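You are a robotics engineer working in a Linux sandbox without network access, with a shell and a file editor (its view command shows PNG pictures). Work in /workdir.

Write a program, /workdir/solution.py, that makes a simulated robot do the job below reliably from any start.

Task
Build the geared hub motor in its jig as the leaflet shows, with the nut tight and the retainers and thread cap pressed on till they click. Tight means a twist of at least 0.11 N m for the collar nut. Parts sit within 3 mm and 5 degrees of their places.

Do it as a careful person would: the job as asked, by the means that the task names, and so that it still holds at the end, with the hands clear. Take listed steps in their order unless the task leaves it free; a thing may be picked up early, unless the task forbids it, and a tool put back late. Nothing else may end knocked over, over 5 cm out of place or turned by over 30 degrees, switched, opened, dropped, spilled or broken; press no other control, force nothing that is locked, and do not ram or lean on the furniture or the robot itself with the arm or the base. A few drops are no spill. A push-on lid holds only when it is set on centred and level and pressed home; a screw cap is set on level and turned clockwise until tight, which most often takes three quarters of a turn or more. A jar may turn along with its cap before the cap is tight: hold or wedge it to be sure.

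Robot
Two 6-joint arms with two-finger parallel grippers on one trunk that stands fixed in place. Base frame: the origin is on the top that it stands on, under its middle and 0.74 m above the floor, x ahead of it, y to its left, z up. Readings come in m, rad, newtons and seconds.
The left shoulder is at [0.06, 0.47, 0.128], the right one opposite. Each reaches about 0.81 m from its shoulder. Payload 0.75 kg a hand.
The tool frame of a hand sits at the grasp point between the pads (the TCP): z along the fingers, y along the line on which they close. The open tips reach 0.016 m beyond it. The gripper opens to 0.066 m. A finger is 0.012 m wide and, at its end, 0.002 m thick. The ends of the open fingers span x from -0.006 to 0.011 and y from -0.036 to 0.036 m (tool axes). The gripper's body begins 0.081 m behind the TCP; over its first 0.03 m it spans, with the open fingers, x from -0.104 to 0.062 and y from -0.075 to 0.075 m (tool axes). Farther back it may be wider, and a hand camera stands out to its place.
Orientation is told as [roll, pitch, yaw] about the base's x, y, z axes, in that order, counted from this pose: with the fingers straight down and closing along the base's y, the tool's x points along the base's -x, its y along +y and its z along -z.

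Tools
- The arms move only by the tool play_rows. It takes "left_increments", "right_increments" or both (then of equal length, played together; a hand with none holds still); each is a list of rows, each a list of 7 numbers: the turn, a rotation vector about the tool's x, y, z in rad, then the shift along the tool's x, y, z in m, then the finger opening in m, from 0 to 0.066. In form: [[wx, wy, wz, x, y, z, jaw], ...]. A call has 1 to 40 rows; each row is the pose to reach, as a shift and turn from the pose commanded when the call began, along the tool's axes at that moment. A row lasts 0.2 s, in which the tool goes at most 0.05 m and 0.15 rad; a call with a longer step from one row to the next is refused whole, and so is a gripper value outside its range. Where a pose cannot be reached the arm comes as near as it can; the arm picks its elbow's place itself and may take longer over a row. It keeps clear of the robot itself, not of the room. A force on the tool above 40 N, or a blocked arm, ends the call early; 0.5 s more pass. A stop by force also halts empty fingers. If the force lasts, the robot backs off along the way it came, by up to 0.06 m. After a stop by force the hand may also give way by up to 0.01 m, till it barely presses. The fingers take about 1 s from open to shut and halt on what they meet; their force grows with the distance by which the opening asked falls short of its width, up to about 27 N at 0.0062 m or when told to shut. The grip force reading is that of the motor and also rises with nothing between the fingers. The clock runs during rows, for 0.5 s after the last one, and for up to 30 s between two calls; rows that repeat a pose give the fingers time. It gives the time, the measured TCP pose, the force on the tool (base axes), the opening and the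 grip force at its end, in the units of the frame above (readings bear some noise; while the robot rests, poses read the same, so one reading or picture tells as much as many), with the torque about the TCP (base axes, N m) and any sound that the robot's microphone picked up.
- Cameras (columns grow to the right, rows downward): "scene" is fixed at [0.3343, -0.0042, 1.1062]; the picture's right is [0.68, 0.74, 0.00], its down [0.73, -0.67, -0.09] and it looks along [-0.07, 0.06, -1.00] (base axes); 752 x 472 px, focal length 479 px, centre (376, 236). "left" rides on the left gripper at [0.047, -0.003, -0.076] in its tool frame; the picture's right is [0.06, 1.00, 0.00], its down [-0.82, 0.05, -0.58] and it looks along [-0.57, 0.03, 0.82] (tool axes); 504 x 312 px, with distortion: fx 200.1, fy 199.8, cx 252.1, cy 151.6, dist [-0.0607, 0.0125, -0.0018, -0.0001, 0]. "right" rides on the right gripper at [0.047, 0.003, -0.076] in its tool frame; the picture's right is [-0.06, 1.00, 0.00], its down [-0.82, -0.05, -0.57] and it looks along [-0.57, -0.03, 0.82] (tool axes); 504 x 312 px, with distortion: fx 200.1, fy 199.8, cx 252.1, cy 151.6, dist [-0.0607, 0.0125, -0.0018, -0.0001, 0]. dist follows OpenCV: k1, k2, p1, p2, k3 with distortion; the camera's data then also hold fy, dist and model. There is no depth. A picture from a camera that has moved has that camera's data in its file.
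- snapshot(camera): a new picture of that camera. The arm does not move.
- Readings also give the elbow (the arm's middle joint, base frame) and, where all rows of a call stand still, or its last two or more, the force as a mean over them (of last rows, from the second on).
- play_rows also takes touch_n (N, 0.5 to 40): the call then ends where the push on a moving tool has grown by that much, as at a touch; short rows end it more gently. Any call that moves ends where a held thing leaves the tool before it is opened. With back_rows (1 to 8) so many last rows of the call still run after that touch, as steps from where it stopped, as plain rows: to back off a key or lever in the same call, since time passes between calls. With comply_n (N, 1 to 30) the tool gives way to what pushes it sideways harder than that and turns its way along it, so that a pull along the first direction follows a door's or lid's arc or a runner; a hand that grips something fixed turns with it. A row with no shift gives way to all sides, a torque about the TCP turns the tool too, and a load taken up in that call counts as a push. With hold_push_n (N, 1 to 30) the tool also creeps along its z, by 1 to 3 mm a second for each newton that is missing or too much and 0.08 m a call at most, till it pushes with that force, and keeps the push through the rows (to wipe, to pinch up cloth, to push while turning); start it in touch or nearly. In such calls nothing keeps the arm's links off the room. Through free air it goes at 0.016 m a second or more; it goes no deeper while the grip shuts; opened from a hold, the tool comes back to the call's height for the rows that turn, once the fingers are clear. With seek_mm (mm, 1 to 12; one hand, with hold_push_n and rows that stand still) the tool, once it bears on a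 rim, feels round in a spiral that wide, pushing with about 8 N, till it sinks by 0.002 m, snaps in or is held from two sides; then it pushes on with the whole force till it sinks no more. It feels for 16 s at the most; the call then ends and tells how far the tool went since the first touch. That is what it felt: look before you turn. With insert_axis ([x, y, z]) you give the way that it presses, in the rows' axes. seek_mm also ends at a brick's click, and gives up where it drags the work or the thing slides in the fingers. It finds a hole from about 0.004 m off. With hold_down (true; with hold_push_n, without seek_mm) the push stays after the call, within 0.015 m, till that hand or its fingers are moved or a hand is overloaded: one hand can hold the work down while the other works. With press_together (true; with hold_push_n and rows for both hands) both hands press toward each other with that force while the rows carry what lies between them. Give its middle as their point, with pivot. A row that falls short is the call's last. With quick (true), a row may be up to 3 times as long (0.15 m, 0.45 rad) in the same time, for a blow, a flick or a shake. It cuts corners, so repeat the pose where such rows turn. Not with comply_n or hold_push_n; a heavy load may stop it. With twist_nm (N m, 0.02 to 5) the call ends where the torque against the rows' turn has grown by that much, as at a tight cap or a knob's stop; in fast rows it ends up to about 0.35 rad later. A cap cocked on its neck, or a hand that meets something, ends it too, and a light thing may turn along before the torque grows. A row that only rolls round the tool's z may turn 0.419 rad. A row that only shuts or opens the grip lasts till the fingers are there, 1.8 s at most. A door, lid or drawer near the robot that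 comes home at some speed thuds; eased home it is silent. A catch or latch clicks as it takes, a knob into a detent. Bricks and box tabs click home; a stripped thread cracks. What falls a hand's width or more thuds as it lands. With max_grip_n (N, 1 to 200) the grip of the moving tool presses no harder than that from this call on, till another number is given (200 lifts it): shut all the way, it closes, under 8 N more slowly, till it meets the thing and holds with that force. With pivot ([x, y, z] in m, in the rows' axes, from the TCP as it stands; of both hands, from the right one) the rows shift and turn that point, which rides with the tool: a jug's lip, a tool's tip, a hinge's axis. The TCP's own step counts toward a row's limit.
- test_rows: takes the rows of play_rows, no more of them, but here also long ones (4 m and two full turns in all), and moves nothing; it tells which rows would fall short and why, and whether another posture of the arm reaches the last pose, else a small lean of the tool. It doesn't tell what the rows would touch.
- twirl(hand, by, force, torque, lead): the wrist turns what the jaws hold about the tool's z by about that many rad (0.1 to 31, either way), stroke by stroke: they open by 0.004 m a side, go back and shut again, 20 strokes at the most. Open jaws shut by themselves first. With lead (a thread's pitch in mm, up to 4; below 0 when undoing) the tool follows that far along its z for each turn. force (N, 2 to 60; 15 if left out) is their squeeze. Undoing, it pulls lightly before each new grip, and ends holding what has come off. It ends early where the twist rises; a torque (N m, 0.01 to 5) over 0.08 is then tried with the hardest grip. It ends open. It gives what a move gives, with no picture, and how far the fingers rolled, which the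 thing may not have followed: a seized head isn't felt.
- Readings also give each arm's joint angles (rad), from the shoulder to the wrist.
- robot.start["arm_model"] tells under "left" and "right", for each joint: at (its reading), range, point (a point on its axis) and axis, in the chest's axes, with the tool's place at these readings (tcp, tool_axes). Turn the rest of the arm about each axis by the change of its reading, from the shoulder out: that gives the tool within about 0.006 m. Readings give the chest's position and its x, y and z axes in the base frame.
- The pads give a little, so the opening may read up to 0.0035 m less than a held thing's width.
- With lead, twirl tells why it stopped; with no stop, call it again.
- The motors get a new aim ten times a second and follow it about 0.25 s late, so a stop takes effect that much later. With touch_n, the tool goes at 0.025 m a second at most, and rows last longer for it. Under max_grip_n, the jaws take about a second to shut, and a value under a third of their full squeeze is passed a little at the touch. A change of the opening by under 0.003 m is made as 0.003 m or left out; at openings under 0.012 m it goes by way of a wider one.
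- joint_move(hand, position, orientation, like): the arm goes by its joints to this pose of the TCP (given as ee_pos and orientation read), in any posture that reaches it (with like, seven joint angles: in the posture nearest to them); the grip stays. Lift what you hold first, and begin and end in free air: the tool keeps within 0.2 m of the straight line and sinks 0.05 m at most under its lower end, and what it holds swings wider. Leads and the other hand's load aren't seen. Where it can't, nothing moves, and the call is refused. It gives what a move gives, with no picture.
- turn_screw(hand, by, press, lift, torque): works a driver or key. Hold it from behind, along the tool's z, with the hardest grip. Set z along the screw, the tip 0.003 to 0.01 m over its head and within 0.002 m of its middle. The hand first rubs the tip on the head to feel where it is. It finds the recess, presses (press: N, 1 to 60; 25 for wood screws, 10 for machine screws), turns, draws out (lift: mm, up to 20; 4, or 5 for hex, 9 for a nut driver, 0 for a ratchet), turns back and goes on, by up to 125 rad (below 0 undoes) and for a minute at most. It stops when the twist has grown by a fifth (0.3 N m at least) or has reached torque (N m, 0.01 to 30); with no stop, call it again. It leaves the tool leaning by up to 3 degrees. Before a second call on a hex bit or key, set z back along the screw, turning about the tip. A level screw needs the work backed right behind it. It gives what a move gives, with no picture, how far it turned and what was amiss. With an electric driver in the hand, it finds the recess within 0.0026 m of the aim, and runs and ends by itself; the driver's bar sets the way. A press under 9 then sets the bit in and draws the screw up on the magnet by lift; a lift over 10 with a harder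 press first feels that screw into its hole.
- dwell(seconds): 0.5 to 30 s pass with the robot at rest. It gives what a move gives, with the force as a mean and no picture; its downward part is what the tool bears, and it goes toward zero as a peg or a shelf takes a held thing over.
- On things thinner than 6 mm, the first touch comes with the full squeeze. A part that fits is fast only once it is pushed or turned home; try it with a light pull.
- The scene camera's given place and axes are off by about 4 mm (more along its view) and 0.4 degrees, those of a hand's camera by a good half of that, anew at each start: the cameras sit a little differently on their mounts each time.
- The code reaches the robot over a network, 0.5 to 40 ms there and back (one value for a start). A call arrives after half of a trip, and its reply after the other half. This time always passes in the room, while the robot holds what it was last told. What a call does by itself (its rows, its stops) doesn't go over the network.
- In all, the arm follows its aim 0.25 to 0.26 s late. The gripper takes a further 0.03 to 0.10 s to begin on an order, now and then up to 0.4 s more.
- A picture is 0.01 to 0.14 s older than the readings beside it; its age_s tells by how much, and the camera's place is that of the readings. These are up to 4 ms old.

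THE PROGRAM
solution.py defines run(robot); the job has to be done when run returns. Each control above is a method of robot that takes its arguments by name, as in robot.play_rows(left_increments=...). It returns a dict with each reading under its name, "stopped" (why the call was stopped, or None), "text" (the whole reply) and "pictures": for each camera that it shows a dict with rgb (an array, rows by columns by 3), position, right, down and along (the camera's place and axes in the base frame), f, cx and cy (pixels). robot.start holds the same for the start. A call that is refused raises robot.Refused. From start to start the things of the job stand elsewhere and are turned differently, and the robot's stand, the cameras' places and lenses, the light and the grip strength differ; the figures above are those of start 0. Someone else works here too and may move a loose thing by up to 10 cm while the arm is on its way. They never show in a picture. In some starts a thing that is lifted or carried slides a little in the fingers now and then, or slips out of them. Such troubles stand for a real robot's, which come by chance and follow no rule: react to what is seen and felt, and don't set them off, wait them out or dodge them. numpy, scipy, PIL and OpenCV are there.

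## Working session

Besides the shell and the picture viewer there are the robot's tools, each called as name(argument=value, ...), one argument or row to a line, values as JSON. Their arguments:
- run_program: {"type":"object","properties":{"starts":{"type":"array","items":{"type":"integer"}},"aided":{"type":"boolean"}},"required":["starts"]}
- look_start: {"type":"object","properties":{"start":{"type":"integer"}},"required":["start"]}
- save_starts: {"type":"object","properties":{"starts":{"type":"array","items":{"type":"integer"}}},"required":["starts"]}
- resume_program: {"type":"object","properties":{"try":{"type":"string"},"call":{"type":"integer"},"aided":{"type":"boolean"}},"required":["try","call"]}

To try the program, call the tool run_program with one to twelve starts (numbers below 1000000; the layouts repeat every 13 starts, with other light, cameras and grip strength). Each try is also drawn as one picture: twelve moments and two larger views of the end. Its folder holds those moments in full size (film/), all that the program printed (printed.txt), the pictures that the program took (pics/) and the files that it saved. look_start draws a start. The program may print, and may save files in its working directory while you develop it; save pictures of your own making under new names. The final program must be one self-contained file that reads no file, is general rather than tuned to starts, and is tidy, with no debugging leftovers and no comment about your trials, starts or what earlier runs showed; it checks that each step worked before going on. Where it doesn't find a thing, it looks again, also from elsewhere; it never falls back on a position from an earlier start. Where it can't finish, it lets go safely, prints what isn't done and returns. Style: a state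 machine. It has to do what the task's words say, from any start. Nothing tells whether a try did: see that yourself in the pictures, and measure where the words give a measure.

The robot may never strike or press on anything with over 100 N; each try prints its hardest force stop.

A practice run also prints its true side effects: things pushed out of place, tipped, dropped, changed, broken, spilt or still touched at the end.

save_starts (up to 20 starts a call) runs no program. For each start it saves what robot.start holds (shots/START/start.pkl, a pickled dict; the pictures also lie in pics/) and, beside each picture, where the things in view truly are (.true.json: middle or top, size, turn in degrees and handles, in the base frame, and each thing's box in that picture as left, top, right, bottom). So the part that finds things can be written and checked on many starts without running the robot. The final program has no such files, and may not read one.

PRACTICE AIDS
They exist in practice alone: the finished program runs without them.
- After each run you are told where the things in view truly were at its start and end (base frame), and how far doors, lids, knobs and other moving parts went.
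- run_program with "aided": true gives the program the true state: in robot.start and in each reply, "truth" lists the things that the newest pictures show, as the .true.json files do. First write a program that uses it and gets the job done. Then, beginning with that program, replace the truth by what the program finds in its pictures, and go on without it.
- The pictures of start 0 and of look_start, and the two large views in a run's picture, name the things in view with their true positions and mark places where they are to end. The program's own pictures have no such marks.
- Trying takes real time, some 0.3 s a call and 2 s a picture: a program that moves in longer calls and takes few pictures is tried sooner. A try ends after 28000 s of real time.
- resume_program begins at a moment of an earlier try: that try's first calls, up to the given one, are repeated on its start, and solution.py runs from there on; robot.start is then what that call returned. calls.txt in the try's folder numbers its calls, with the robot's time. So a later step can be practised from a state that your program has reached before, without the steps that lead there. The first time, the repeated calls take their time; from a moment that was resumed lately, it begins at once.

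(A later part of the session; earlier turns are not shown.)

```bash
cd /workdir && cat src/50_arm.py exp/common.py devlib.py
```

```text
# ---------------------------------------------------------------- moving an arm

OPEN = 0.066
FRICTION_BAND = np.array([2.1, 10.5, 7.5, 2.5, 3.5, 2.2]) * 1e-3
JOINT_LAG = np.array([0, -6, 0, 0, 9, 0]) * 1e-3
JOINT_SAG = np.array([0, -1.8, -5.5, -2, -4.5, 0]) * 1e-3
START_SAG = np.array([0, 0, 10, 0, 0, 0]) * MM
ROW_SHIFT, ROW_TURN = 0.035, 0.11
ARM_SPAN = 0.606
WRIST = np.array([0, 0, -0.2])
SAFE_GAP = 9 * MM


class Setback(Exception):
    """A step did not work as planned."""


def strides(a, b, shift, twist):
    """How many steps of a given shift and turn lie between two poses."""
    step = b.minus(a)
    return max(np.linalg.norm(step[:3]) / shift, np.linalg.norm(step[3:]) / twist)


def detours(start, end):
    """Ever wider lists of stops between two stances."""
    yield []
    for lift in np.arange(0, 0.12, 0.02):
        top = max(start[2], end[2]) + lift
        yield [np.r_[stance[:2], top, stance[3:]] for stance in (start, end) if stance[2] < top]
    chance = np.random.default_rng(0)
    for spread in np.linspace(0.02, 0.2, 300):
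        shares = np.sort(np.clip(chance.uniform(-0.3, 1.3, 1 + (chance.random() < 5 * spread)), 0, 1))
        stops = [start + np.clip(share + chance.normal(0, [0, 0, 0.3, 0.4, 0, 0.3]), 0, 1) * (end - start) for share in shares]
        yield [stop + np.r_[chance.normal(0, [spread, spread / 2]), chance.uniform(0, spread), 0, 0, 0] for stop in stops]


class Slack:
    """How far each joint rests from its aim: a sag, a lag and a band of friction to either side (a Kalman filter)."""

    def __init__(self, model):
        self.model = model
        self.state = np.c_[JOINT_LAG, FRICTION_BAND]
        self.doubt = np.tile(np.diag([4e-3, 1e-3]) ** 2, (6, 1, 1))

    def lead(self, q, side=0):
        return JOINT_SAG * self.model.weight_torques(q) + self.state[:, 0] + side * self.state[:, 1]

    def learn(self, q, lead, side, travel):
        self.doubt[:, 0, 0] += 1e-3 ** 2 + (0.005 * travel) ** 2
        self.doubt[:, 1, 1] += (0.0005 * travel) ** 2
        surprise = lead - self.lead(q, side)
        for joint in np.flatnonzero(side):
            mix = np.array([1, side[joint]])
            gain = self.doubt[joint] @ mix / (mix @ self.doubt[joint] @ mix + 2e-3 ** 2)
            self.state[joint] += gain * surprise[joint]
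            self.doubt[joint] -= np.outer(gain, mix @ self.doubt[joint])
        self.state[:, 1] = np.clip(self.state[:, 1], 0.5 * FRICTION_BAND, 2 * FRICTION_BAND)


class Arm:
    """One arm with its gripper and camera. Goals are true poses of the hand."""

    def __init__(self, robot, hand):
        self.robot, self.hand = robot, hand
        self.model = ArmModel(robot.start, hand)
        self.shoulder = self.model.points[1]
        self.note(robot.start)
        self.model.mount = self.read.inverse() @ View(robot.start["pictures"][hand]).read
        self.model.fingers = self.model.mount.inverse()
        hanging = self.read.moved(START_SAG + np.r_[0, 0, 0, 0.017 * np.cross(heading(self.bearing(self.read.p)), UP)])
        self.aim = self.model.solve(hanging, self.q)[0]
        self.slack = Slack(self.model)
        self.jaw = OPEN
        self.load = np.zeros((0, 4))

    def note(self, reply):
        self.reply = {key: value for key, value in reply.items() if key != "pictures"}
        angles = reply[self.hand + "_orientation"]
        self.read = Pose(reply[self.hand + "_ee_pos"], Rotation.from_euler("xyz", angles).as_matrix() @ FINGERS_DOWN)
        self.q = self.model.solve(self.read, np.array(reply[self.hand + "_joint angles"])[JOINTS])[0]
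        self.width = reply[self.hand + "_gripper_width"]

    @property
    def pose(self):
        return self.model.true_hand(self.q)

    def bearing(self, point):
        return np.arctan2(point[1] - self.shoulder[1], point[0] - self.shoulder[0])

    def joints_for(self, goal, near=None):
        return self.model.solve(goal, self.q if near is None else near, self.model.true_hand)[0]

    def spans(self, goal, slack=1.0):
        return 0.16 < np.linalg.norm(goal.apply(WRIST) - self.shoulder) < ARM_SPAN - slack * 0.011

    def posture(self, goal, near=None, slack=1.0):
        """Joint angles for a pose that keep some slack to the arm's limits, or None."""
        if not self.spans(goal, slack):
            return None
        if near is None:
            mirror, bearing = self.model.axes[0, 2], self.bearing(goal.apply(WRIST))
            near = np.array([mirror * bearing, 0, 1.6, 0, 1.5, mirror * wrap(bearing - azimuth_of(goal))])
        q, miss = self.model.solve(goal, near, self.model.true_hand)
        low, high = self.model.limits.T
        inside = (q > low + slack * 0.08).all() and (q < high - slack * 0.08).all() and q[4] > slack * 0.4
        return q if miss < 1e-4 and inside else None

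    def link_gap(self, q, posts):
        """The least gap between the posts and the arm's links."""
        joints = self.model.chain(q)[1]
        links = np.vstack([np.linspace(joints[2], joints[4], 9), np.linspace(joints[1], joints[2], 9)[4:]])
        return gaps(balls(links - joints[2], 0.036), Pose(joints[2]), posts).min()

    def play(self, aims, **options):
        """Send joint aims as rows."""
        rows = [self.aim]
        for aim in aims:
            count = int(strides(self.model.forward(rows[-1]), self.model.forward(aim), 0.046, 0.14)) + 1
            rows += list(np.linspace(rows[-1], aim, count + 1)[1:])
        for first in range(1, len(rows), 40):
            origin, chunk = self.model.forward(self.aim).inverse(), rows[first:first + 40]
            steps = [origin @ self.model.forward(aim) for aim in chunk]
            increments = [[*turn_of(step.R).tolist(), *step.p.tolist(), float(self.jaw)] for step in steps]
            self.note(self.robot.play_rows(**{self.hand + "_increments": increments}, **options))
            self.aim = chunk[-1]
            if self.reply["stopped"]:
                self.aim = self.q
                raise Setback(f"the {self.hand} arm was stopped: {self.reply['stopped']}")

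    def follow(self, path, learn=True):
        """Run through joint angles, aiming beyond each joint's friction in the way that it goes."""
        start, last, side, aims = self.q, self.q, np.zeros(6), []
        for q in path:
            moving = np.abs(q - last) > 5e-4
            side, last = np.where(moving, np.sign(q - last), side), np.where(moving, q, last)
            aims.append(q + self.slack.lead(q, side))
        self.play(aims)
        if learn:
            self.slack.learn(self.q, self.aim - self.q, side, np.abs(self.q - start).max())

    def line(self, goal, stride=0.015, learn=True):
        """Go to a pose on a straight line, by a stride a row."""
        start, path = self.pose, [self.q]
        step = goal.minus(start)
        count = int(strides(start, goal, stride, ROW_TURN)) + 1
        for n in range(1, count + 1):
            path.append(self.joints_for(start.moved(step * n / count), path[-1]))
        self.follow(path[1:], learn)

    def settle(self, goal, point=TIP, across=0.5 * MM, height=1 * MM, tries=6):
        """Bring a point of the hand to its place in the goal; the wrist takes up small misses."""
        for _ in range(tries):
            pose = self.pose
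            miss = np.r_[goal.apply(point) - pose.apply(point), goal.minus(pose)[3:]]
            coarse = abs(miss[2]) > height or np.linalg.norm(miss[3:5]) > 0.9 * DEG
            if not coarse and np.linalg.norm(miss[:2]) < across:
                break
            weight = 1 / np.array([0.1 * MM, 0.1 * MM, 0.5 * MM, 0.4 * DEG, 0.4 * DEG, 1 * DEG])
            free = np.array([1, coarse, coarse, 1, 1, 1])
            J = weight[:, None] * self.model.jacobian(self.q, self.read.apply(point)) * free
            self.follow([self.q + np.linalg.solve(J.T @ J + 1e3 * np.eye(6), J.T @ (weight * miss))])

    def stance(self, pose):
        """A pose as the fingertips' bearing, distance and height, and the hand's twist, roll and lean."""
        tip = pose.apply(TIP)
        azimuth, roll, pitch = Rotation.from_matrix(pose.R @ FINGERS_DOWN).as_euler("ZXY")
        bearing = self.bearing(tip)
        return np.array([bearing, np.linalg.norm((tip - self.shoulder)[:2]), tip[2], wrap(azimuth - bearing), roll, -pitch])

    def pose_at(self, stance):
        bearing, distance, z, twist, roll, lean = stance
        R = turn(UP * (bearing + twist)) @ turn([roll, 0, 0]) @ attitude(0, lean)
        return Pose(at_height(self.shoulder + distance * heading(bearing), z) - R @ TIP, R)

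    def gate(self, pose, cloud, posts):
        """The nearby pose by which a tight spot is best entered or left."""
        best, first = pose, gaps(cloud, pose, posts).min()
        if first < 1.5 * SAFE_GAP:
            ways = [UP] + [unit(heading(azimuth_of(pose) + a) + rise * UP) for a in np.arange(12) * 30 * DEG for rise in (0, 1)]
            rated = []
            for way in ways:
                rooms = np.array([gaps(cloud, pose.moved(way * far), posts).min() for far in np.linspace(0.008, 0.048, 6)])
                if rooms.min() > min(first - 1 * MM, SAFE_GAP) and rooms[-1] > first:
                    rated.append((np.minimum(rooms, 2 * SAFE_GAP) @ [1, 1, 1, 1, 1, 5], pose.moved(way * 0.048)))
            rated.sort(key=lambda entry: -entry[0])
            best = next((gate for _, gate in rated if self.posture(gate, slack=0.5) is not None), pose)
        return best

    def travel(self, goal, posts, pace=1.0):
        """Go to a pose by a way that keeps clear of the posts and keeps a held part upright."""
        cloud = np.vstack([hand_balls(max(self.width, self.jaw)), self.load])

        def room(stance):
            return gaps(cloud, self.pose_at(stance), posts).min()

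        def length(a, b):
            return np.linalg.norm((b - a) * [0.5, 1, 1, 0.15, 0.15, 0.15]) + 0.15 * abs((b - a)[[0, 3]].sum())

        def free(a, b):
            knots = np.linspace(a, b, int(length(a, b) / 0.012) + 3)[1:-1]
            return all(room(knot) > least for knot in knots[np.argsort(np.arange(len(knots)) % 5, kind="stable")])

        def joint_path(stops):
            path = [self.q]
            for a, b in zip(stops, stops[1:]):
                count = int(length(a, b) / ROW_SHIFT / pace) + 4 if length(a, b) > 1 * MM else 1
                for share in (1 - np.cos(np.linspace(0, np.pi, count)[1:])) / 2:
                    path.append(self.posture(self.pose_at(a + share * (b - a)), path[-1], slack=0.1))
                    if path[-1] is None or self.link_gap(path[-1], posts) < 0:
                        return None
            return path[1:] + path[-1:]

        if strides(self.pose, goal, 0.008, 0.03) < 1:
            return self.line(goal)
        entrance = self.gate(goal, cloud, posts)
        start, end = self.stance(self.gate(self.pose, cloud, posts)), self.stance(entrance)
        least = min(SAFE_GAP, room(start) - 1 * MM, room(end) - 1 * MM)
        for stops in detours(start, end):
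            if all(room(stop) > least for stop in stops) and all(map(free, [start, *stops], [*stops, end])):
                path = joint_path([self.stance(self.pose), start, *stops, end])
                if path:
                    self.follow(path)
                    return None if entrance is goal else self.line(goal, 0.01)
        raise Setback(f"no free way for the {self.hand} arm")

    def grip(self, jaw, **options):
        self.jaw = jaw
        self.play([self.aim] * 2, **options)

    def snapshot(self):
        view = View(self.robot.snapshot(camera=self.hand)["pictures"][self.hand])
        view.hand, view.width = self.hand, self.width
        view.q = self.model.solve(view.read @ self.model.mount.inverse(), self.q)[0]
        view.pose = self.model.true_camera(view.q)
        cover_fingers(view, view.pose @ self.model.fingers, self.width)
        return view
SURVEY=[(.30,-.40,.17,10,-25),(.33,-.27,.14,-50,-10),(.30,-.13,.17,30,-25),(.27,-.02,.15,90,0),(.20,-.08,.15,140,-5),(.24,-.17,.12,160,10),(.25,-.27,.14,175,-10),(.22,-.40,.15,170,0),(.24,-.33,.12,80,-20),(.28,-.2,.2,50,15)]
def mirror(hand,x,y,z,az,lean):
    s=1 if hand=='right' else -1
    return Pose([x,y*s,z],attitude(az*DEG*s,lean*DEG))
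def goto(arm,goal):
    arm.travel(goal,FIXED_POSTS); return arm.posture(goal)
def survey(robot):
    arms={h:Arm(robot,h) for h in HANDS}; V=[]
    for h in HANDS: goto(arms[h],mirror(h,.36,-.42,.24,0,0))
    for h in HANDS:
        for s in SURVEY:
            q=goto(arms[h],mirror(h,*s)); V.append(arms[h].snapshot()); log(h,s,q,(arms[h].q-q)*1000,arms[h].slack.state.T.ravel()*1000)
        goto(arms[h],mirror(h,.36,-.42,.24,0,0))
    B=BenchMap({h:arms[h].model for h in HANDS}); log(B.calibrate(V))
    for h in HANDS:
        m=arms[h].model; m.fingers,s=find_fingers([v for v in V if v.hand==h],m.mount,.066); log(h,s,m.fingers.inverse().p*1000,m.errors/np.r_[[DEG]*9,[MM]*3,[DEG]*2,[MM]*5,[DEG]*3])
    return arms,B


# ---- development only
import pickle, time, sys, os
np.set_printoptions(precision=2, suppress=True, linewidth=200)
_LOG = open('log.txt', 'w')
def log(*a): print(*a, file=_LOG, flush=True)
class Spy:
    def __init__(s, robot): s.r = robot; s.start = robot.start; s.n = 0; s.Refused = robot.Refused; s.rec = []
    def __getattr__(s, name):
        def f(**k):
            o = getattr(s.r, name)(**k); s.n += 1
            s.rec.append((name, k, {a: b for a, b in o.items() if a != 'pictures'}))
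            return o
        return f
class _P(pickle.Pickler):
    def persistent_id(s, o): return 'robot' if isinstance(o, Spy) else None
    def reducer_override(s, o):
        if isinstance(o, View): o.blurred = None
        if isinstance(o, type) and globals().get(o.__name__) is o and o.__module__ == Pose.__module__: return (eval, (o.__name__,))
        return NotImplemented
def dump(path, obj):
    with open(path, 'wb') as f: _P(f).dump(obj)
def undump(path, spy=None):
    class U(pickle.Unpickler):
        def persistent_load(s, i): return spy
        def find_class(s, m, n):
            if n == 'eval': return lambda k: globals()[k]
            return super().find_class(m, n)
    return U(open(path, 'rb')).load()
def overlay(v, shape, pose, size=330, pad=1.2, extra=(), centre=None, r=None):
    c = pose.apply([0, 0, shape.height / 2]) if centre is None else centre; u = v.pixels(c)
    r = (r or np.hypot(shape.radius, shape.height / 2)) * 200 / v.pose.local(c)[2] * pad
    g = np.stack(np.meshgrid(np.linspace(r, -r, size), np.linspace(r, -r, size)), -1) + u
    im = sample(v.rgb, g, cv2.INTER_CUBIC)[..., ::-1].copy()
    for (sh, P), col in zip([(shape, pose)] + list(extra), [(255, 0, 255), (255, 255, 0), (0, 128, 255)]):
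        o = sh.outline(v, P)
        if len(o.points):
            for p in v.pixels(P.apply(o.points)): cv2.circle(im, tuple(np.int32(np.clip((r - (p - u)) / 2 / r * (size - 1), -999, 999) * 16)), 16, col, -1, cv2.LINE_AA, 4)
    return im
```

```bash
cd /workdir && cat exp/hand.py exp/e11.py; cat runs/021_start0/log.txt | tail -40; ls runs/021_start0
```

```text
from collections import namedtuple
Grip = namedtuple("Grip", "width height offset spare lean")
GRIPS = {
    "drive cover": Grip(41, 11.5, 0, 20, 0),
    "bearing": Grip(32, 4.5, 0, 14, 0),
    "axle": Grip(12, 160, 0, 30, 0),
    "carrier": Grip(16, 24, 0, 14, 40),
    "gear": Grip(35, 3, 0, 12, 10),
    "retainer": Grip(14, 3, 0, 14, 10),
    "bell": Grip(6, 36, 42, 16, 0),
    "stator": Grip(26, 25, 0, 14, 0),
    "shell": Grip(5, 83.5, 54.5, 14, 0),
    "top cover": Grip(42, 7.5, 0, 20, 0),
    "seal": Grip(36, 2.5, 0, 14, 0),
    "spacer": Grip(20, 4, 0, 14, 0),
    "washer": Grip(30, -1, 0, 14, 0),
    "nut": Grip(19, 4, 0, 14, 0),
    "cap": Grip(18, 5, 0, 14, 0),
}


class Part:
    def __init__(self, kind, pose):
        self.kind, self.pose = kind, pose
        self.fitted = False

    @property
    def shape(self):
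        return SHAPES[self.kind]

    def posts(self):
        posts = [[*self.pose.apply([0, 0, top])[:2], radius, self.pose.p[2] + top] for _, radius, _, top in self.shape.tubes]
        if self.kind == "carrier":
            posts += [[*self.pose.apply(np.r_[pin, 0] * MM)[:2], 4 * MM, self.pose.p[2] + PIN_TOP * MM] for pin in PINS]
        return np.array(posts)


def grasp_pose(kind, pose, azimuth, lean, side=1):
    grip = GRIPS[kind]
    point = pose.apply(UP * grip.height * MM) + UP * TIP[0] * abs(np.sin(lean))
    return hand_at(point + side * grip.offset * MM * heading(azimuth + np.pi / 2), azimuth, lean)


def yaw_of(pose):
    return np.arctan2(pose.R[1, 0], pose.R[0, 0])


class Cell:
    def __init__(self, robot, arms, bench):
        self.robot, self.arms, self.bench, self.parts = robot, arms, bench, []
        self.shots = []

    def posts(self, but=None):
        return np.vstack([FIXED_POSTS] + [part.posts() for part in self.parts if part is not but])

    def look(self, arm, tag=''):
        view = arm.snapshot()
        before = view.pose
        found = self.bench.locate(view)
        log('  look', tag, 'n%d' % found[0], 'jump', view.pose.minus(before) * 1000, 'left', view.pose.minus(arm.model.true_camera(view.q))[:3] * 1000)
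        view.tag = tag
        return view

    def show(self, view, part, pose, extra=()):
        self.shots.append((view, part.kind, pose))
        im = overlay(view, part.shape, pose, 300, 1.5, extra)
        cv2.putText(im, view.tag, (3, 14), 0, .45, (0, 255, 255))
        TILES.append(im)

    def rate(self, poses, posts, width, hands=HANDS):
        """How well each arm can take its hand through the poses."""
        arms = [self.arms[hand] for hand in hands if all(self.arms[hand].spans(pose) for pose in poses)]
        cloud, room, rated = hand_balls(width), 2.5, {}
        margin = 1.2 * MM + 0.045 * np.linalg.norm(cloud[:, [0, 2]] - TIP[[0, 2]], axis=1)
        for pose in poses[::-1] if arms else ():
            room = min(room, (gaps(cloud, pose, posts) / margin).min())
            if room < 0.7:
                return rated
        for arm in arms:
            first = arm.posture(poses[0])
            last = None if first is None else arm.posture(poses[-1], first)
            if last is not None and arm.link_gap(last, posts) > 4 * MM:
                rated[arm.hand] = room - 0.1 * abs(first[5]) - 0.25 * abs(first[3]) - 0.6 * max(0.9 - first[4], 0)
        return rated

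    def plan(self, part, seats, entry, hands, leans, lift=0.04, period=15, facets=15):
        grip, best = GRIPS[part.kind], None
        t0 = time.time()
        seats = seats if isinstance(seats, list) else [seats]
        posts, width = self.posts(part), min(OPEN, (grip.width + grip.spare) * MM)
        own = np.vstack([posts, part.posts()[2:]]) if part.kind == 'carrier' else posts
        for lean in np.array(leans) * DEG:
            for side in (1, -1) if grip.offset else (1,):
                def survey(pose, heights, posts, angles, hands):
                    return [(merit, hand, angle) for angle in angles for hand, merit in self.rate(
                        [raised(grasp_pose(part.kind, pose, yaw_of(pose) + angle * DEG, lean, side), h) for h in heights], posts, width, hands).items()]
                takes = survey(part.pose, [lift, 0], own, range(0, 360, facets), hands)
                for seat in seats if takes else ():
                    puts = survey(seat, np.linspace(entry + 0.012 - seat.p[2], 0, 3), posts, range(0, 360, 15), {t[1] for t in takes})
                    for take in takes:
                        for put in puts:
                            if take[1] == put[1] and (take[2] - put[2]) % period == 0:
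                                merit = min(take[0], put[0]) + 0.3 * (take[0] + put[0]) - 0.012 * abs(lean / DEG - grip.lean)
                                if best is None or merit > best[0]:
                                    best = merit, self.arms[take[1]], lean, side, yaw_of(part.pose) + take[2] * DEG, yaw_of(seat) + put[2] * DEG, take[0], put[0], seat
        log('plan', part.kind, best and '%s lean %.0f side %d take %.0f put %.0f merits %.2f %.2f' % (best[1].hand, best[2] / DEG, best[3], best[4] / DEG, best[5] / DEG, best[6], best[7]), '%.1f s' % (time.time() - t0))
        self.seat = best[-1]
        return best[1:6]

    def miss(self, arm, goal, tag, point=TIP):
        log('  at', tag, 'miss', (arm.pose.apply(point) - goal.apply(point)) * 1000, 'deg', arm.pose.minus(goal)[3:] / DEG, 'call', self.robot.n, 'F', np.array(arm.reply[arm.hand + '_ft_force']))

    def pick(self, part, arm, azimuth, lean, side, lift=0.04, loose=None):
        grip = GRIPS[part.kind]
        loose = freedom([3 * MM, 3 * MM, 0], [0, 0, 2 * DEG * (part.kind in ('carrier', 'nut'))]) if loose is None else loose
        arm.jaw = min(OPEN, (grip.width + grip.spare) * MM)
        goal = grasp_pose(part.kind, part.pose, azimuth, lean, side)
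        arm.travel(raised(goal, lift).moved(-lift * at_height(goal.R[:, 2], 0)), self.posts())
        view = self.look(arm, 'over ' + part.kind)
        fit = Fit([view], part.shape.outline, part.pose, loose, (6, 3, 2, 1.5, 1.5))
        log('  fit', fit.pose.minus(part.pose) * 1000, 'support %.2f' % fit.support, fit.count); self.show(view, part, fit.pose)
        part.pose = fit.pose
        goal = grasp_pose(part.kind, part.pose, azimuth, lean, side)
        above = raised(goal, (part.shape.height - grip.height * MM) + 5 * MM)
        arm.line(above); self.miss(arm, above, 'above')
        arm.settle(above, across=1 * MM, height=2 * MM); self.miss(arm, above, 'above')
        arm.line(goal, 0.006); self.miss(arm, goal, 'grasp')
        arm.settle(goal, across=0.7 * MM); self.miss(arm, goal, 'grasp')
        arm.grip(0.0); self.miss(arm, goal, 'shut')
        log('  width %.1f force %.1f' % (arm.width * 1000, arm.reply[arm.hand + '_grasp_force']))
        view = self.look(arm, 'shut')
        fit = Fit([view], part.shape.outline, part.pose, loose)
        log('  fit', fit.pose.minus(part.pose) * 1000, 'support %.2f' % fit.support, fit.count); self.show(view, part, fit.pose)
        part.pose = fit.pose
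        arm.hold = (view.pose @ arm.model.fingers).inverse() @ part.pose
        arm.load = load_balls(part.shape, arm.hold)
        arm.line(raised(arm.pose, lift), 0.008)
        self.in_hand(arm, part, 'lifted')

    def in_hand(self, arm, part, tag):
        view = self.look(arm, tag)
        hand = view.pose @ arm.model.fingers
        guess = hand @ arm.hold
        fit = Fit([view], part.shape.outline, guess, freedom([0.5 * MM, 0.2 * MM, 0.5 * MM], [1 * DEG, 3 * DEG, 1 * DEG], hand.R, guess.p - hand.apply(TIP)))
        step = fit.pose.minus(guess)
        log('  in hand', step[:3] @ hand.R * 1000, step[3:] @ hand.R / DEG, 'support %.2f' % fit.support, fit.count, 'width %.1f' % (arm.width * 1000)); self.show(view, part, fit.pose)
        arm.hold = hand.inverse() @ fit.pose
        return view

    def seat_goal(self, arm, seat, azimuth):
        """The hand's pose that has the held part on its seat."""
        goal = Pose(seat.p) @ arm.hold.inverse()
        return Pose(seat.p, turn(UP * (azimuth - azimuth_of(goal)))) @ arm.hold.inverse()

    def put(self, part, arm, seat, entry, azimuth, over=2 * MM, pace=0.7):
        rise = entry - seat.p[2]
        hover = raised(self.seat_goal(arm, seat, azimuth), rise + 0.012)
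        arm.travel(hover, self.posts(part), pace); self.miss(arm, hover, 'hover', arm.hold.p)
        self.in_hand(arm, part, 'hover')
        goal = self.seat_goal(arm, seat, azimuth)
        near = raised(goal, rise + 4 * MM)
        arm.line(near, 0.005); self.miss(arm, near, 'near', arm.hold.p)
        arm.settle(near, arm.hold.p, across=0.7 * MM, height=2 * MM); self.miss(arm, near, 'near', arm.hold.p)
        for h in np.arange(rise - 6 * MM, 0, -0.02).tolist() + [-over]:
            arm.line(raised(goal, h), 0.004, learn=False); self.miss(arm, raised(goal, h), 'down %.0f' % (h * 1000), arm.hold.p)
            if h > 0 and (arm.pose @ arm.hold).p[2] - seat.p[2] - h > 9 * MM:
                self.in_hand(arm, part, 'blocked'); raise Setback('blocked')
        log('  part z', (arm.pose @ arm.hold).p * 1000, arm.reply.get('sound'), arm.reply['text'][-200:] if 'click' in arm.reply['text'] else '')
        part.pose = arm.pose @ arm.hold
        return goal

    def release(self, part, arm, up):
        grip = GRIPS[part.kind]
        arm.grip(min(OPEN, (grip.width + grip.spare) * MM)); arm.load = np.zeros((0, 4))
        at = arm.pose
        arm.line(raised(at, min(up, .03)), 0.01, learn=False)
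        view = self.look(arm, 'put')
        if up > .03: arm.line(raised(at, up), 0.015, learn=False)
        fit = Fit([view], part.shape.outline, part.pose, freedom([2 * MM] * 3, [2 * DEG] * 3))
        log('  lies at', fit.pose.p * 1000, 'tilt', fit.pose.R[:2, 2] / DEG, 'support %.2f' % fit.support, fit.count); self.show(view, part, fit.pose)
        part.pose = Pose(fit.pose.p, turn(UP * np.arctan2(fit.pose.R[1, 0], fit.pose.R[0, 0])))

    def find(self, kind, n=0):
        return [p for p in self.parts if p.kind == kind and not p.fitted][n]


TILES = []
def finish():
    if TILES:
        t = TILES + [TILES[0] * 0] * (-len(TILES) % 5)
        cv2.imwrite('tiles.png', np.vstack([np.hstack(t[i:i + 5]) for i in range(0, len(t), 5)]))
START0 = [('jig', .1672, .0395, 0), ('drive cover', .308, -.1194, 0), ('bearing', .155, -.1115, 0), ('bearing', .176, .17, 0), ('axle', .0632, -.2358, .008),
          ('bell', .0632, -.1512, .008), ('carrier', .2935, -.2782, 0), ('gear', .156, -.186, 0), ('gear', .1968, -.2541, 0), ('gear', .099, -.345, 0),
          ('retainer', .270, .124, 0), ('retainer', .229, .179, 0), ('retainer', .347, .021, 0), ('stator', .298, .19, 0), ('shell', .011, .153, 0),
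          ('top cover', .307, .307, 0), ('seal', .204, .344, 0), ('spacer', .206, .233, 0), ('washer', .198, .425, .014), ('nut', .133, .364, 0), ('cap', .228, .48, 0)]
def checkpoint(cell, name):
    print('checkpoint', name, 'call', cell.robot.n); log('checkpoint', name, 'call', cell.robot.n)
    shots, cell.shots = cell.shots, []
    dump('ck_%s.pkl' % name, (cell, cell.robot.n)); cell.shots = shots
def restore(robot, path):
    robot = Spy(robot); cell, robot.n = undump(path, robot)
    for a in cell.arms.values():
        assert np.abs(np.array(robot.start[a.hand + '_ee_pos']) - a.read.p).max() < .004 and abs(robot.start[a.hand + '_gripper_width'] - a.width) < .003, 'replay diverged'
        if not hasattr(a.slack, 'model'): a.slack = Slack(a.model)
    return cell
def guarded(body):
    def run(robot):
        box = []
        try: body(robot, box)
        except Exception:
            import traceback; print(traceback.format_exc()[-900:]); log(traceback.format_exc())
        finish(); pickle.dump(MOVES, open('moves.pkl', 'wb'))
        if box: dump('shots.pkl', box[0].shots); print('calls', box[0].robot.n)
    return run
STIFF = np.array([43, 265, 227, 10, 37, 10.4])
def press(C, arm, top, azimuth, lean, width, forces=(5, 10, 15, 20, 25, 30), depth=0.0):
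    goal = hand_at(top + UP * TIP[0] * abs(np.sin(lean)), azimuth, lean)
    arm.jaw = width
    arm.travel(raised(goal, .02), C.posts()); C.look(arm, 'press')
    arm.line(raised(goal, .004), .006); arm.settle(raised(goal, .004), across=.6 * MM, height=2 * MM); C.miss(arm, goal, 'ready')
    q0 = arm.joints_for(raised(goal, -depth)); J = arm.model.jacobian(q0, arm.model.forward(q0).apply(TIP))
    arm.line(goal, .004, learn=False); C.miss(arm, goal, 'touch'); lead = arm.aim - arm.joints_for(goal)
    for f in forces:
        aim = q0 + lead + J[:3].T @ (-f * UP) / STIFF
        arm.play(list(np.linspace(arm.aim, aim, 3)[1:]) + [aim] * 2); r = arm.reply
        C.miss(arm, goal, 'press %d' % f); W = np.r_[r[arm.hand + '_ft_force'], r[arm.hand + '_wrist_torque']]
        log('     lead', (arm.aim - arm.q - lead) * 1000, 'tau', -arm.model.jacobian(arm.q).T @ W, [l for l in r['text'].split('\n') if 'ound' in l or 'click' in l])
    arm.play(list(np.linspace(arm.aim, q0 + lead, 4)[1:]))
    C.miss(arm, goal, 'eased')
    arm.line(raised(goal, .03), .008, learn=False)
def relook(C, arm, part):
    view = C.look(arm, 'after')
    fit = Fit([view], part.shape.outline, part.pose, freedom([2 * MM, 2 * MM, 4 * MM], [2 * DEG] * 3), (8, 4, 2, 1.5, 1.5))
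    log('  lies at', fit.pose.p * 1000, 'tilt', fit.pose.R[:2, 2] / DEG, 'support %.2f' % fit.support, fit.count); C.show(view, part, fit.pose)
    part.pose = Pose(fit.pose.p, part.pose.R)
def view_pose(point, azimuth, lean, distance, off=18 * DEG):
    R = attitude(azimuth, lean)
    return Pose(point - R @ (distance * np.array([-np.sin(off), 0, np.cos(off)]) + CAMERA_ON_HAND), R)
def observe(C, arm, point, azimuth, lean, distance, tag, off=18 * DEG, extra=None):
    arm.jaw = OPEN
    posts = C.posts() if extra is None else np.vstack([C.posts(), extra])
    arm.travel(view_pose(point, azimuth, lean, distance, off), posts)
    return C.look(arm, tag)
def park(C, arm):
    arm.travel(mirror(arm.hand, .36, -.42, .24, 0, 0), C.posts())
def full(view, shape=None, pose=None):
    im = cv2.resize(view.rgb[..., ::-1], None, fx=2, fy=2, interpolation=cv2.INTER_CUBIC)
    if shape:
        for p in view.pixels(pose.apply(shape.outline(view, pose).points)): cv2.circle(im, tuple(np.int32((p * 2 + .5) * 16)), 12, (255, 0, 255), -1, cv2.LINE_AA, 4)
    FULL.append(im[::-1, ::-1])
    f = FULL + [im * 0] * (len(FULL) % 2)
    cv2.imwrite('full.png', np.vstack([np.hstack(f[i:i + 2]) for i in range(0, len(f), 2)]))
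FULL = []
MOVES = []
_follow = Arm.follow
def follow(self, path, learn=True):
    q0, aim0, st = self.q.copy(), self.aim.copy(), self.slack.state.copy()
    _follow(self, path, learn)
    MOVES.append(dict(hand=self.hand, q0=q0, aim0=aim0, path=np.array(path), aim=self.aim.copy(), q=self.q.copy(), state=st, learn=learn, load=len(self.load), n=self.robot.n))
Arm.follow = follow
def push(C, arm, goal, forces, point=TIP):
    q0 = arm.joints_for(goal); J = arm.model.jacobian(q0, arm.model.forward(q0).apply(point)); lead = arm.slack.lead(q0, np.sign(J[2] * -1) * [0, 1, 1, 0, 0, 0])
    for f in forces:
        aim = q0 + lead + J[:3].T @ (-f * UP) / STIFF
        arm.play(list(np.linspace(arm.aim, aim, 3)[1:]) + [aim] * 2); C.miss(arm, goal, 'push %d' % f, point)
        if 'click' in arm.reply['text']: break
    arm.play(list(np.linspace(arm.aim, q0 + arm.slack.lead(q0), 4)[1:])); C.miss(arm, goal, 'eased', point)
_note = Arm.note
def note(self, reply):
    _note(self, reply)
    odd = [l for l in reply['text'].split('\n') if not l.startswith(('time_s', 'left', 'right', 'chest'))]
    if odd and hasattr(self, 'aim'): log('  SAYS', odd, [k for k in reply if not k.startswith(('time_s', 'left', 'right', 'chest'))])
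Arm.note = note
@guarded
def run(robot,box):
    C=restore(robot,'/workdir/runs/016_start0/ck_axle_seen.pkl'); box.append(C); arm=C.arms['right']; L=C.arms['left']
    ax=[p for p in C.parts if p.kind=='axle'][0]; top=ax.pose.apply([0,0,.186])
    p=C.find('carrier'); seat=Pose(at_height(top,.063),turn(UP*(arm.bearing(top)+np.pi)))
    arm,lean,side,a1,a2=C.plan(p,seat,.198,['right'],[30,35,40,45,50,-40,-45,-50],period=120)
    C.pick(p,arm,a1,lean,side,lift=.05)
    C.put(p,arm,seat,.198,a2,over=4*MM); C.release(p,arm,.13); p.fitted=True
    car=p; car.pose=Pose(at_height(top,.063),car.pose.R)
    V=[observe(C,arm,at_height(top,.08),a*DEG,15*DEG,.16,'carrier',10*DEG) for a in (120,50)]
    fit=Fit(V,car.shape.outline,car.pose,freedom([1*MM]*3,[.5*DEG,.5*DEG,3*DEG]),(6,3,2,1.5,1.5)); log('carrier',fit.pose.p*1000,turn_of(fit.pose.R)/DEG,fit.support); car.pose=fit.pose
    for v in V: C.show(v,car,car.pose)
    checkpoint(C,'carrier')
    for pin in PINS:
        p=C.find('gear'); seat=Pose(car.pose.apply(np.r_[pin,10]*MM))
        arm,lean,side,a1,a2=C.plan(p,seat,.092,['right'],[10,20,30,40,50])
        C.pick(p,arm,a1,lean,side); C.put(p,arm,seat,.092,a2,over=3*MM); C.release(p,arm,.035); p.fitted=True
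    checkpoint(C,'gears')
    seats=[Pose(car.pose.apply(np.r_[pin,22]*MM)) for pin in PINS]
    for k in (1,0,0):
        p=C.find('retainer',k)
        arm,lean,side,a1,a2=C.plan(p,seats,.092,HANDS,[10,20,30,40,50]); seat=C.seat; seats.remove(seat)
        park(C,C.arms['left' if arm.hand=='right' else 'right'])
        C.pick(p,arm,a1,lean,side); goal=C.put(p,arm,seat,.092,a2,over=0); push(C,arm,goal,(5,10,15,20,25,30),arm.hold.p); C.in_hand(arm,p,'pushed'); p.pose=arm.pose@arm.hold; C.release(p,arm,.035); p.fitted=True
    checkpoint(C,'retainers')
    arm=C.arms['right']; park(C,L)
    p=C.find('bell'); seat=Pose(at_height(top,.073))
    arm,lean,side,a1,a2=C.plan(p,seat,.198,['right'],[-30,-20,-10,0,10,20,30])
    C.pick(p,arm,a1,lean,side,lift=.05); full(C.shots[-1][0],p.shape,C.shots[-1][2])
    checkpoint(C,'bell_held')
  in hand [-0.31  0.01  0.01] [-0.05 -1.49  0.03] support 0.62 132 width 34.4
  at hover miss [ 0.03  0.92 -5.02] deg [-0.18  0.14  0.06] call 218 F [ 2.6  4.3 -1.2]
  look hover n66 jump [0.03 0.06 0.01 0.11 0.09 0.  ] left [0.02 0.05 0.01]
  in hand [0.2  0.01 0.17] [ 0.02 -0.   -0.01] support 0.67 132 width 34.4
  at near miss [-0.33 -0.12 -0.06] deg [-0.34  0.23  0.29] call 220 F [2.8 5.5 0.1]
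  at near miss [-0.33 -0.12 -0.06] deg [-0.34  0.23  0.29] call 220 F [2.8 5.5 0.1]
  at down 13 miss [ 0.37 -0.05  1.55] deg [0.12 0.12 0.02] call 221 F [0.7 3.4 1. ]
  at down -3 miss [ 0.28 -0.18  2.95] deg [ 0.33  0.48 -0.33] call 222 F [ 2.3 -0.1  9.1]
  part z [196.93  48.65  72.87] None 
  look put n62 jump [-0.04  0.14 -0.16 -0.52  0.05 -0.54] left [-0.03  0.09 -0.14]
  lies at [197.41  48.85  74.41] tilt [ 0.57 -1.68] support 0.44 144
plan gear right lean 50 side 1 take 300 put 135 merits 1.78 0.73 0.2 s
  look over gear n0 jump [0. 0. 0. 0. 0. 0.] left [0. 0. 0.]
  fit [ 0.92 -0.19  0.    0.    0.    0.  ] support 0.42 144
  at above miss [-0.25  2.06 -0.17] deg [-0.02  0.27 -0.13] call 230 F [-0.7  0.7  3. ]
  at above miss [-0.1  -0.58  0.64] deg [-0.25  0.34 -1.55] call 231 F [ 0.6 -0.4 -2.6]
  SAYS ['stops so far: 1, the hardest at 47 N', 'stopped in row 3 (right hand): the force on the tool passed its limit at 47 N (the readings are from after the stop); the commanded pose is now the measured one'] ['stopped', 'text', 'stops so far', 'stopped in row 3 (right hand)', 'pictures']
Traceback (most recent call last):
  File "solution.py", line 1177, in run
    try: body(robot, box)
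         ~~~~^^^^^^^^^^^^
  File "solution.py", line 1258, in run
    C.pick(p,arm,a1,lean,side); C.put(p,arm,seat,.092,a2,over=3*MM); C.release(p,arm,.035); p.fitted=True
    ~~~~~~^^^^^^^^^^^^^^^^^^^^
  File "solution.py", line 1095, in pick
    arm.line(goal, 0.006); self.miss(arm, goal, 'grasp')
    ~~~~~~~~^^^^^^^^^^^^^
  File "solution.py", line 822, in line
    self.follow(path[1:], learn)
    ~~~~~~~~~~~^^^^^^^^^^^^^^^^^
  File "solution.py", line 1226, in follow
    _follow(self, path, learn)
    ~~~~~~~^^^^^^^^^^^^^^^^^^^
  File "solution.py", line 811, in follow
    self.play(aims)
    ~~~~~~~~~^^^^^^
  File "solution.py", line 802, in play
    raise Setback(f"the {self.hand} arm was stopped: {self.reply['stopped']}")
<run_path>.Setback: the right arm was stopped: stopped in row 3 (right hand): the force on the tool passed its limit at 47 N (the readings are from after the stop); the commanded pose is now the measured one

calls.txt
ck_carrier.pkl
film
film.png
log.txt
moves.pkl
pics
printed.txt
shots.pkl
solution.py
tiles.png
```

View /workdir/runs/021_start0/film.png

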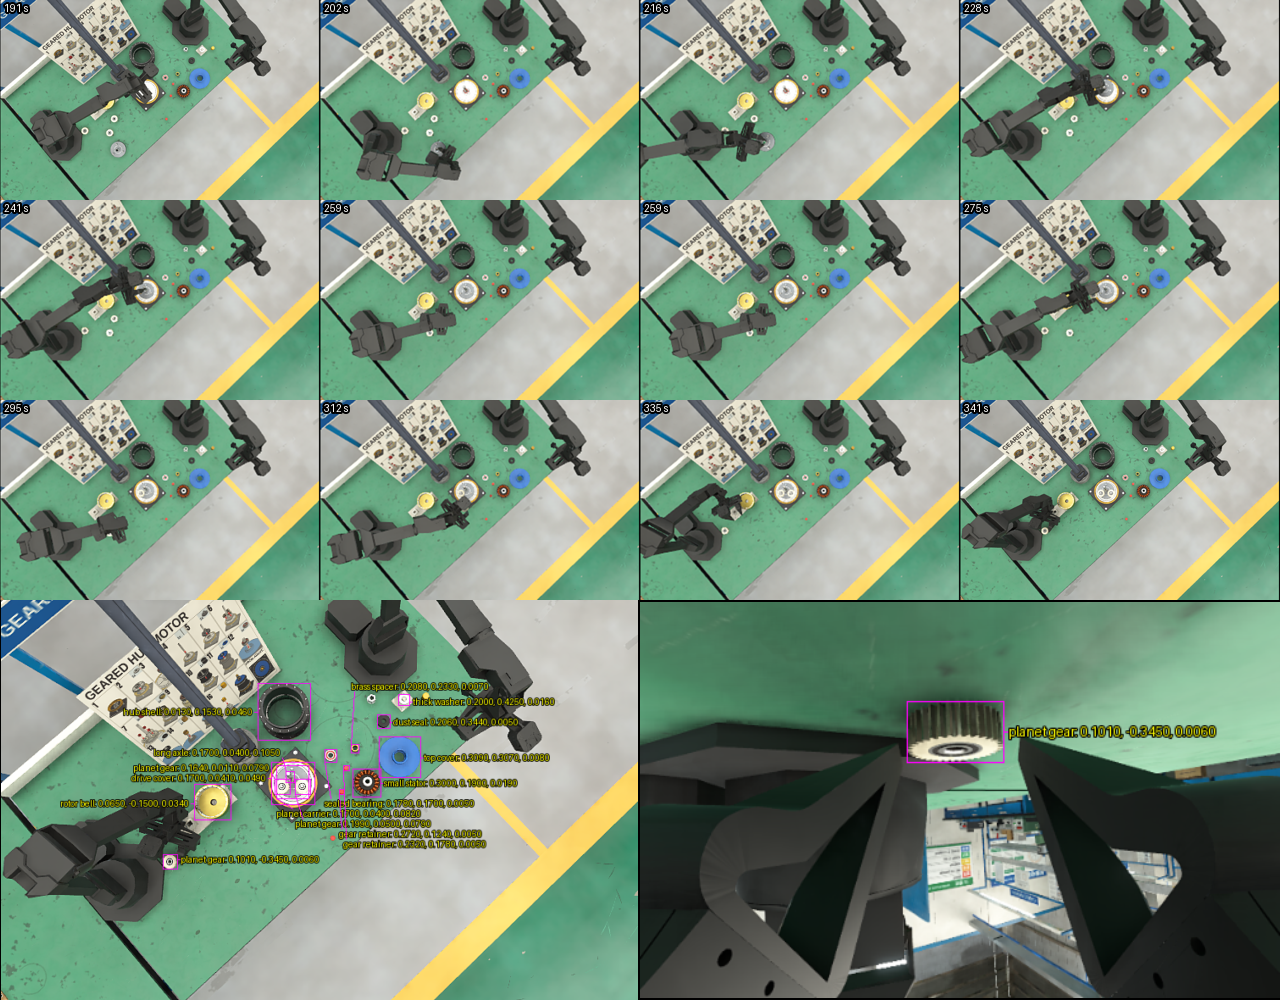

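View /workdir/runs/021_start0/tiles.png

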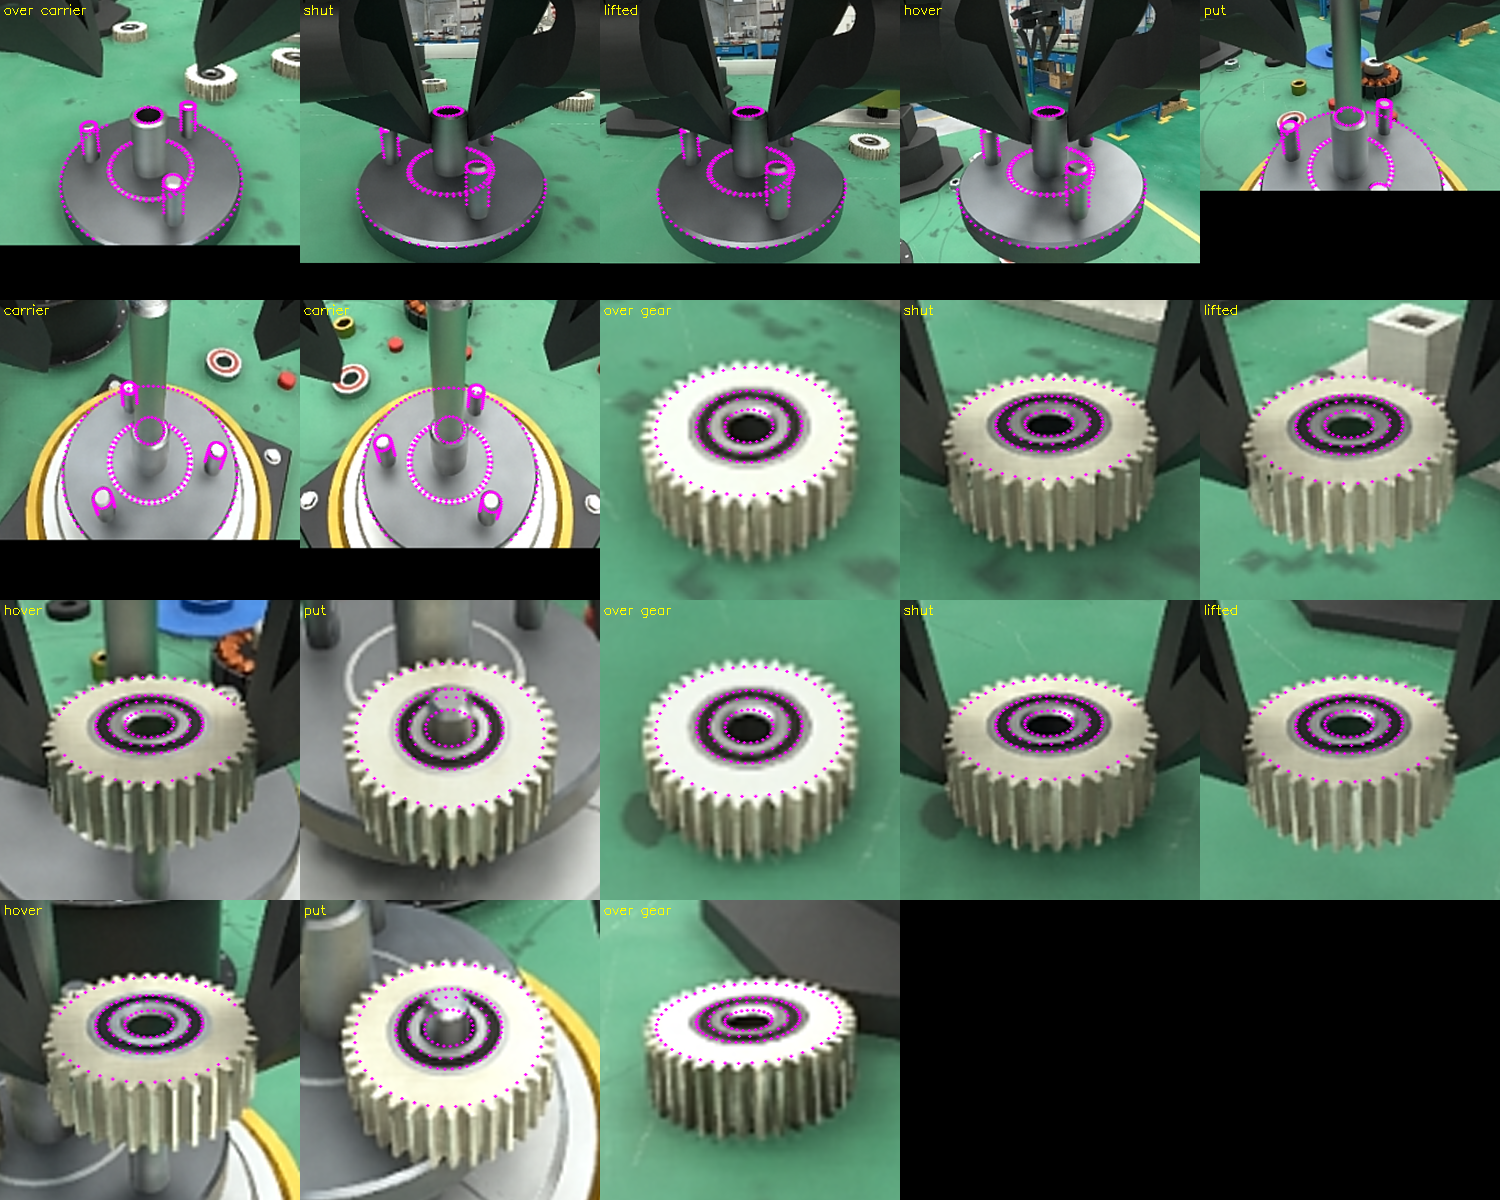

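```bash
cd /workdir && ls runs/021_start0/pics | tail -5; ls runs/021_start0/film; ls start0/pics; ls v | head -100
```

```text
257_right.png
263_right.json
263_right.png
268_right.json
268_right.png
00_191s.png
01_202s.png
02_216s.png
03_228s.png
04_241s.png
05_259s.png
06_259s.png
07_275s.png
08_295s.png
09_312s.png
10_335s.png
11_341s.png
000_left.json
000_left.png
000_right.json
000_right.png
000_scene.json
000_scene.png
a.png
cal0.pkl
cal11.pkl
cal4.pkl
centres.pkl
centres2.pkl
o0.png
o1.png
o10.png
o11.png
o12.png
o2.png
o3.png
o4.png
o5.png
o6.png
o7.png
o8.png
o9.png
oall.png
partviews.pkl
pv2.pkl
pv3.pkl
s10.png
s11.png
s2.png
s8.png
survey0.pkl
```

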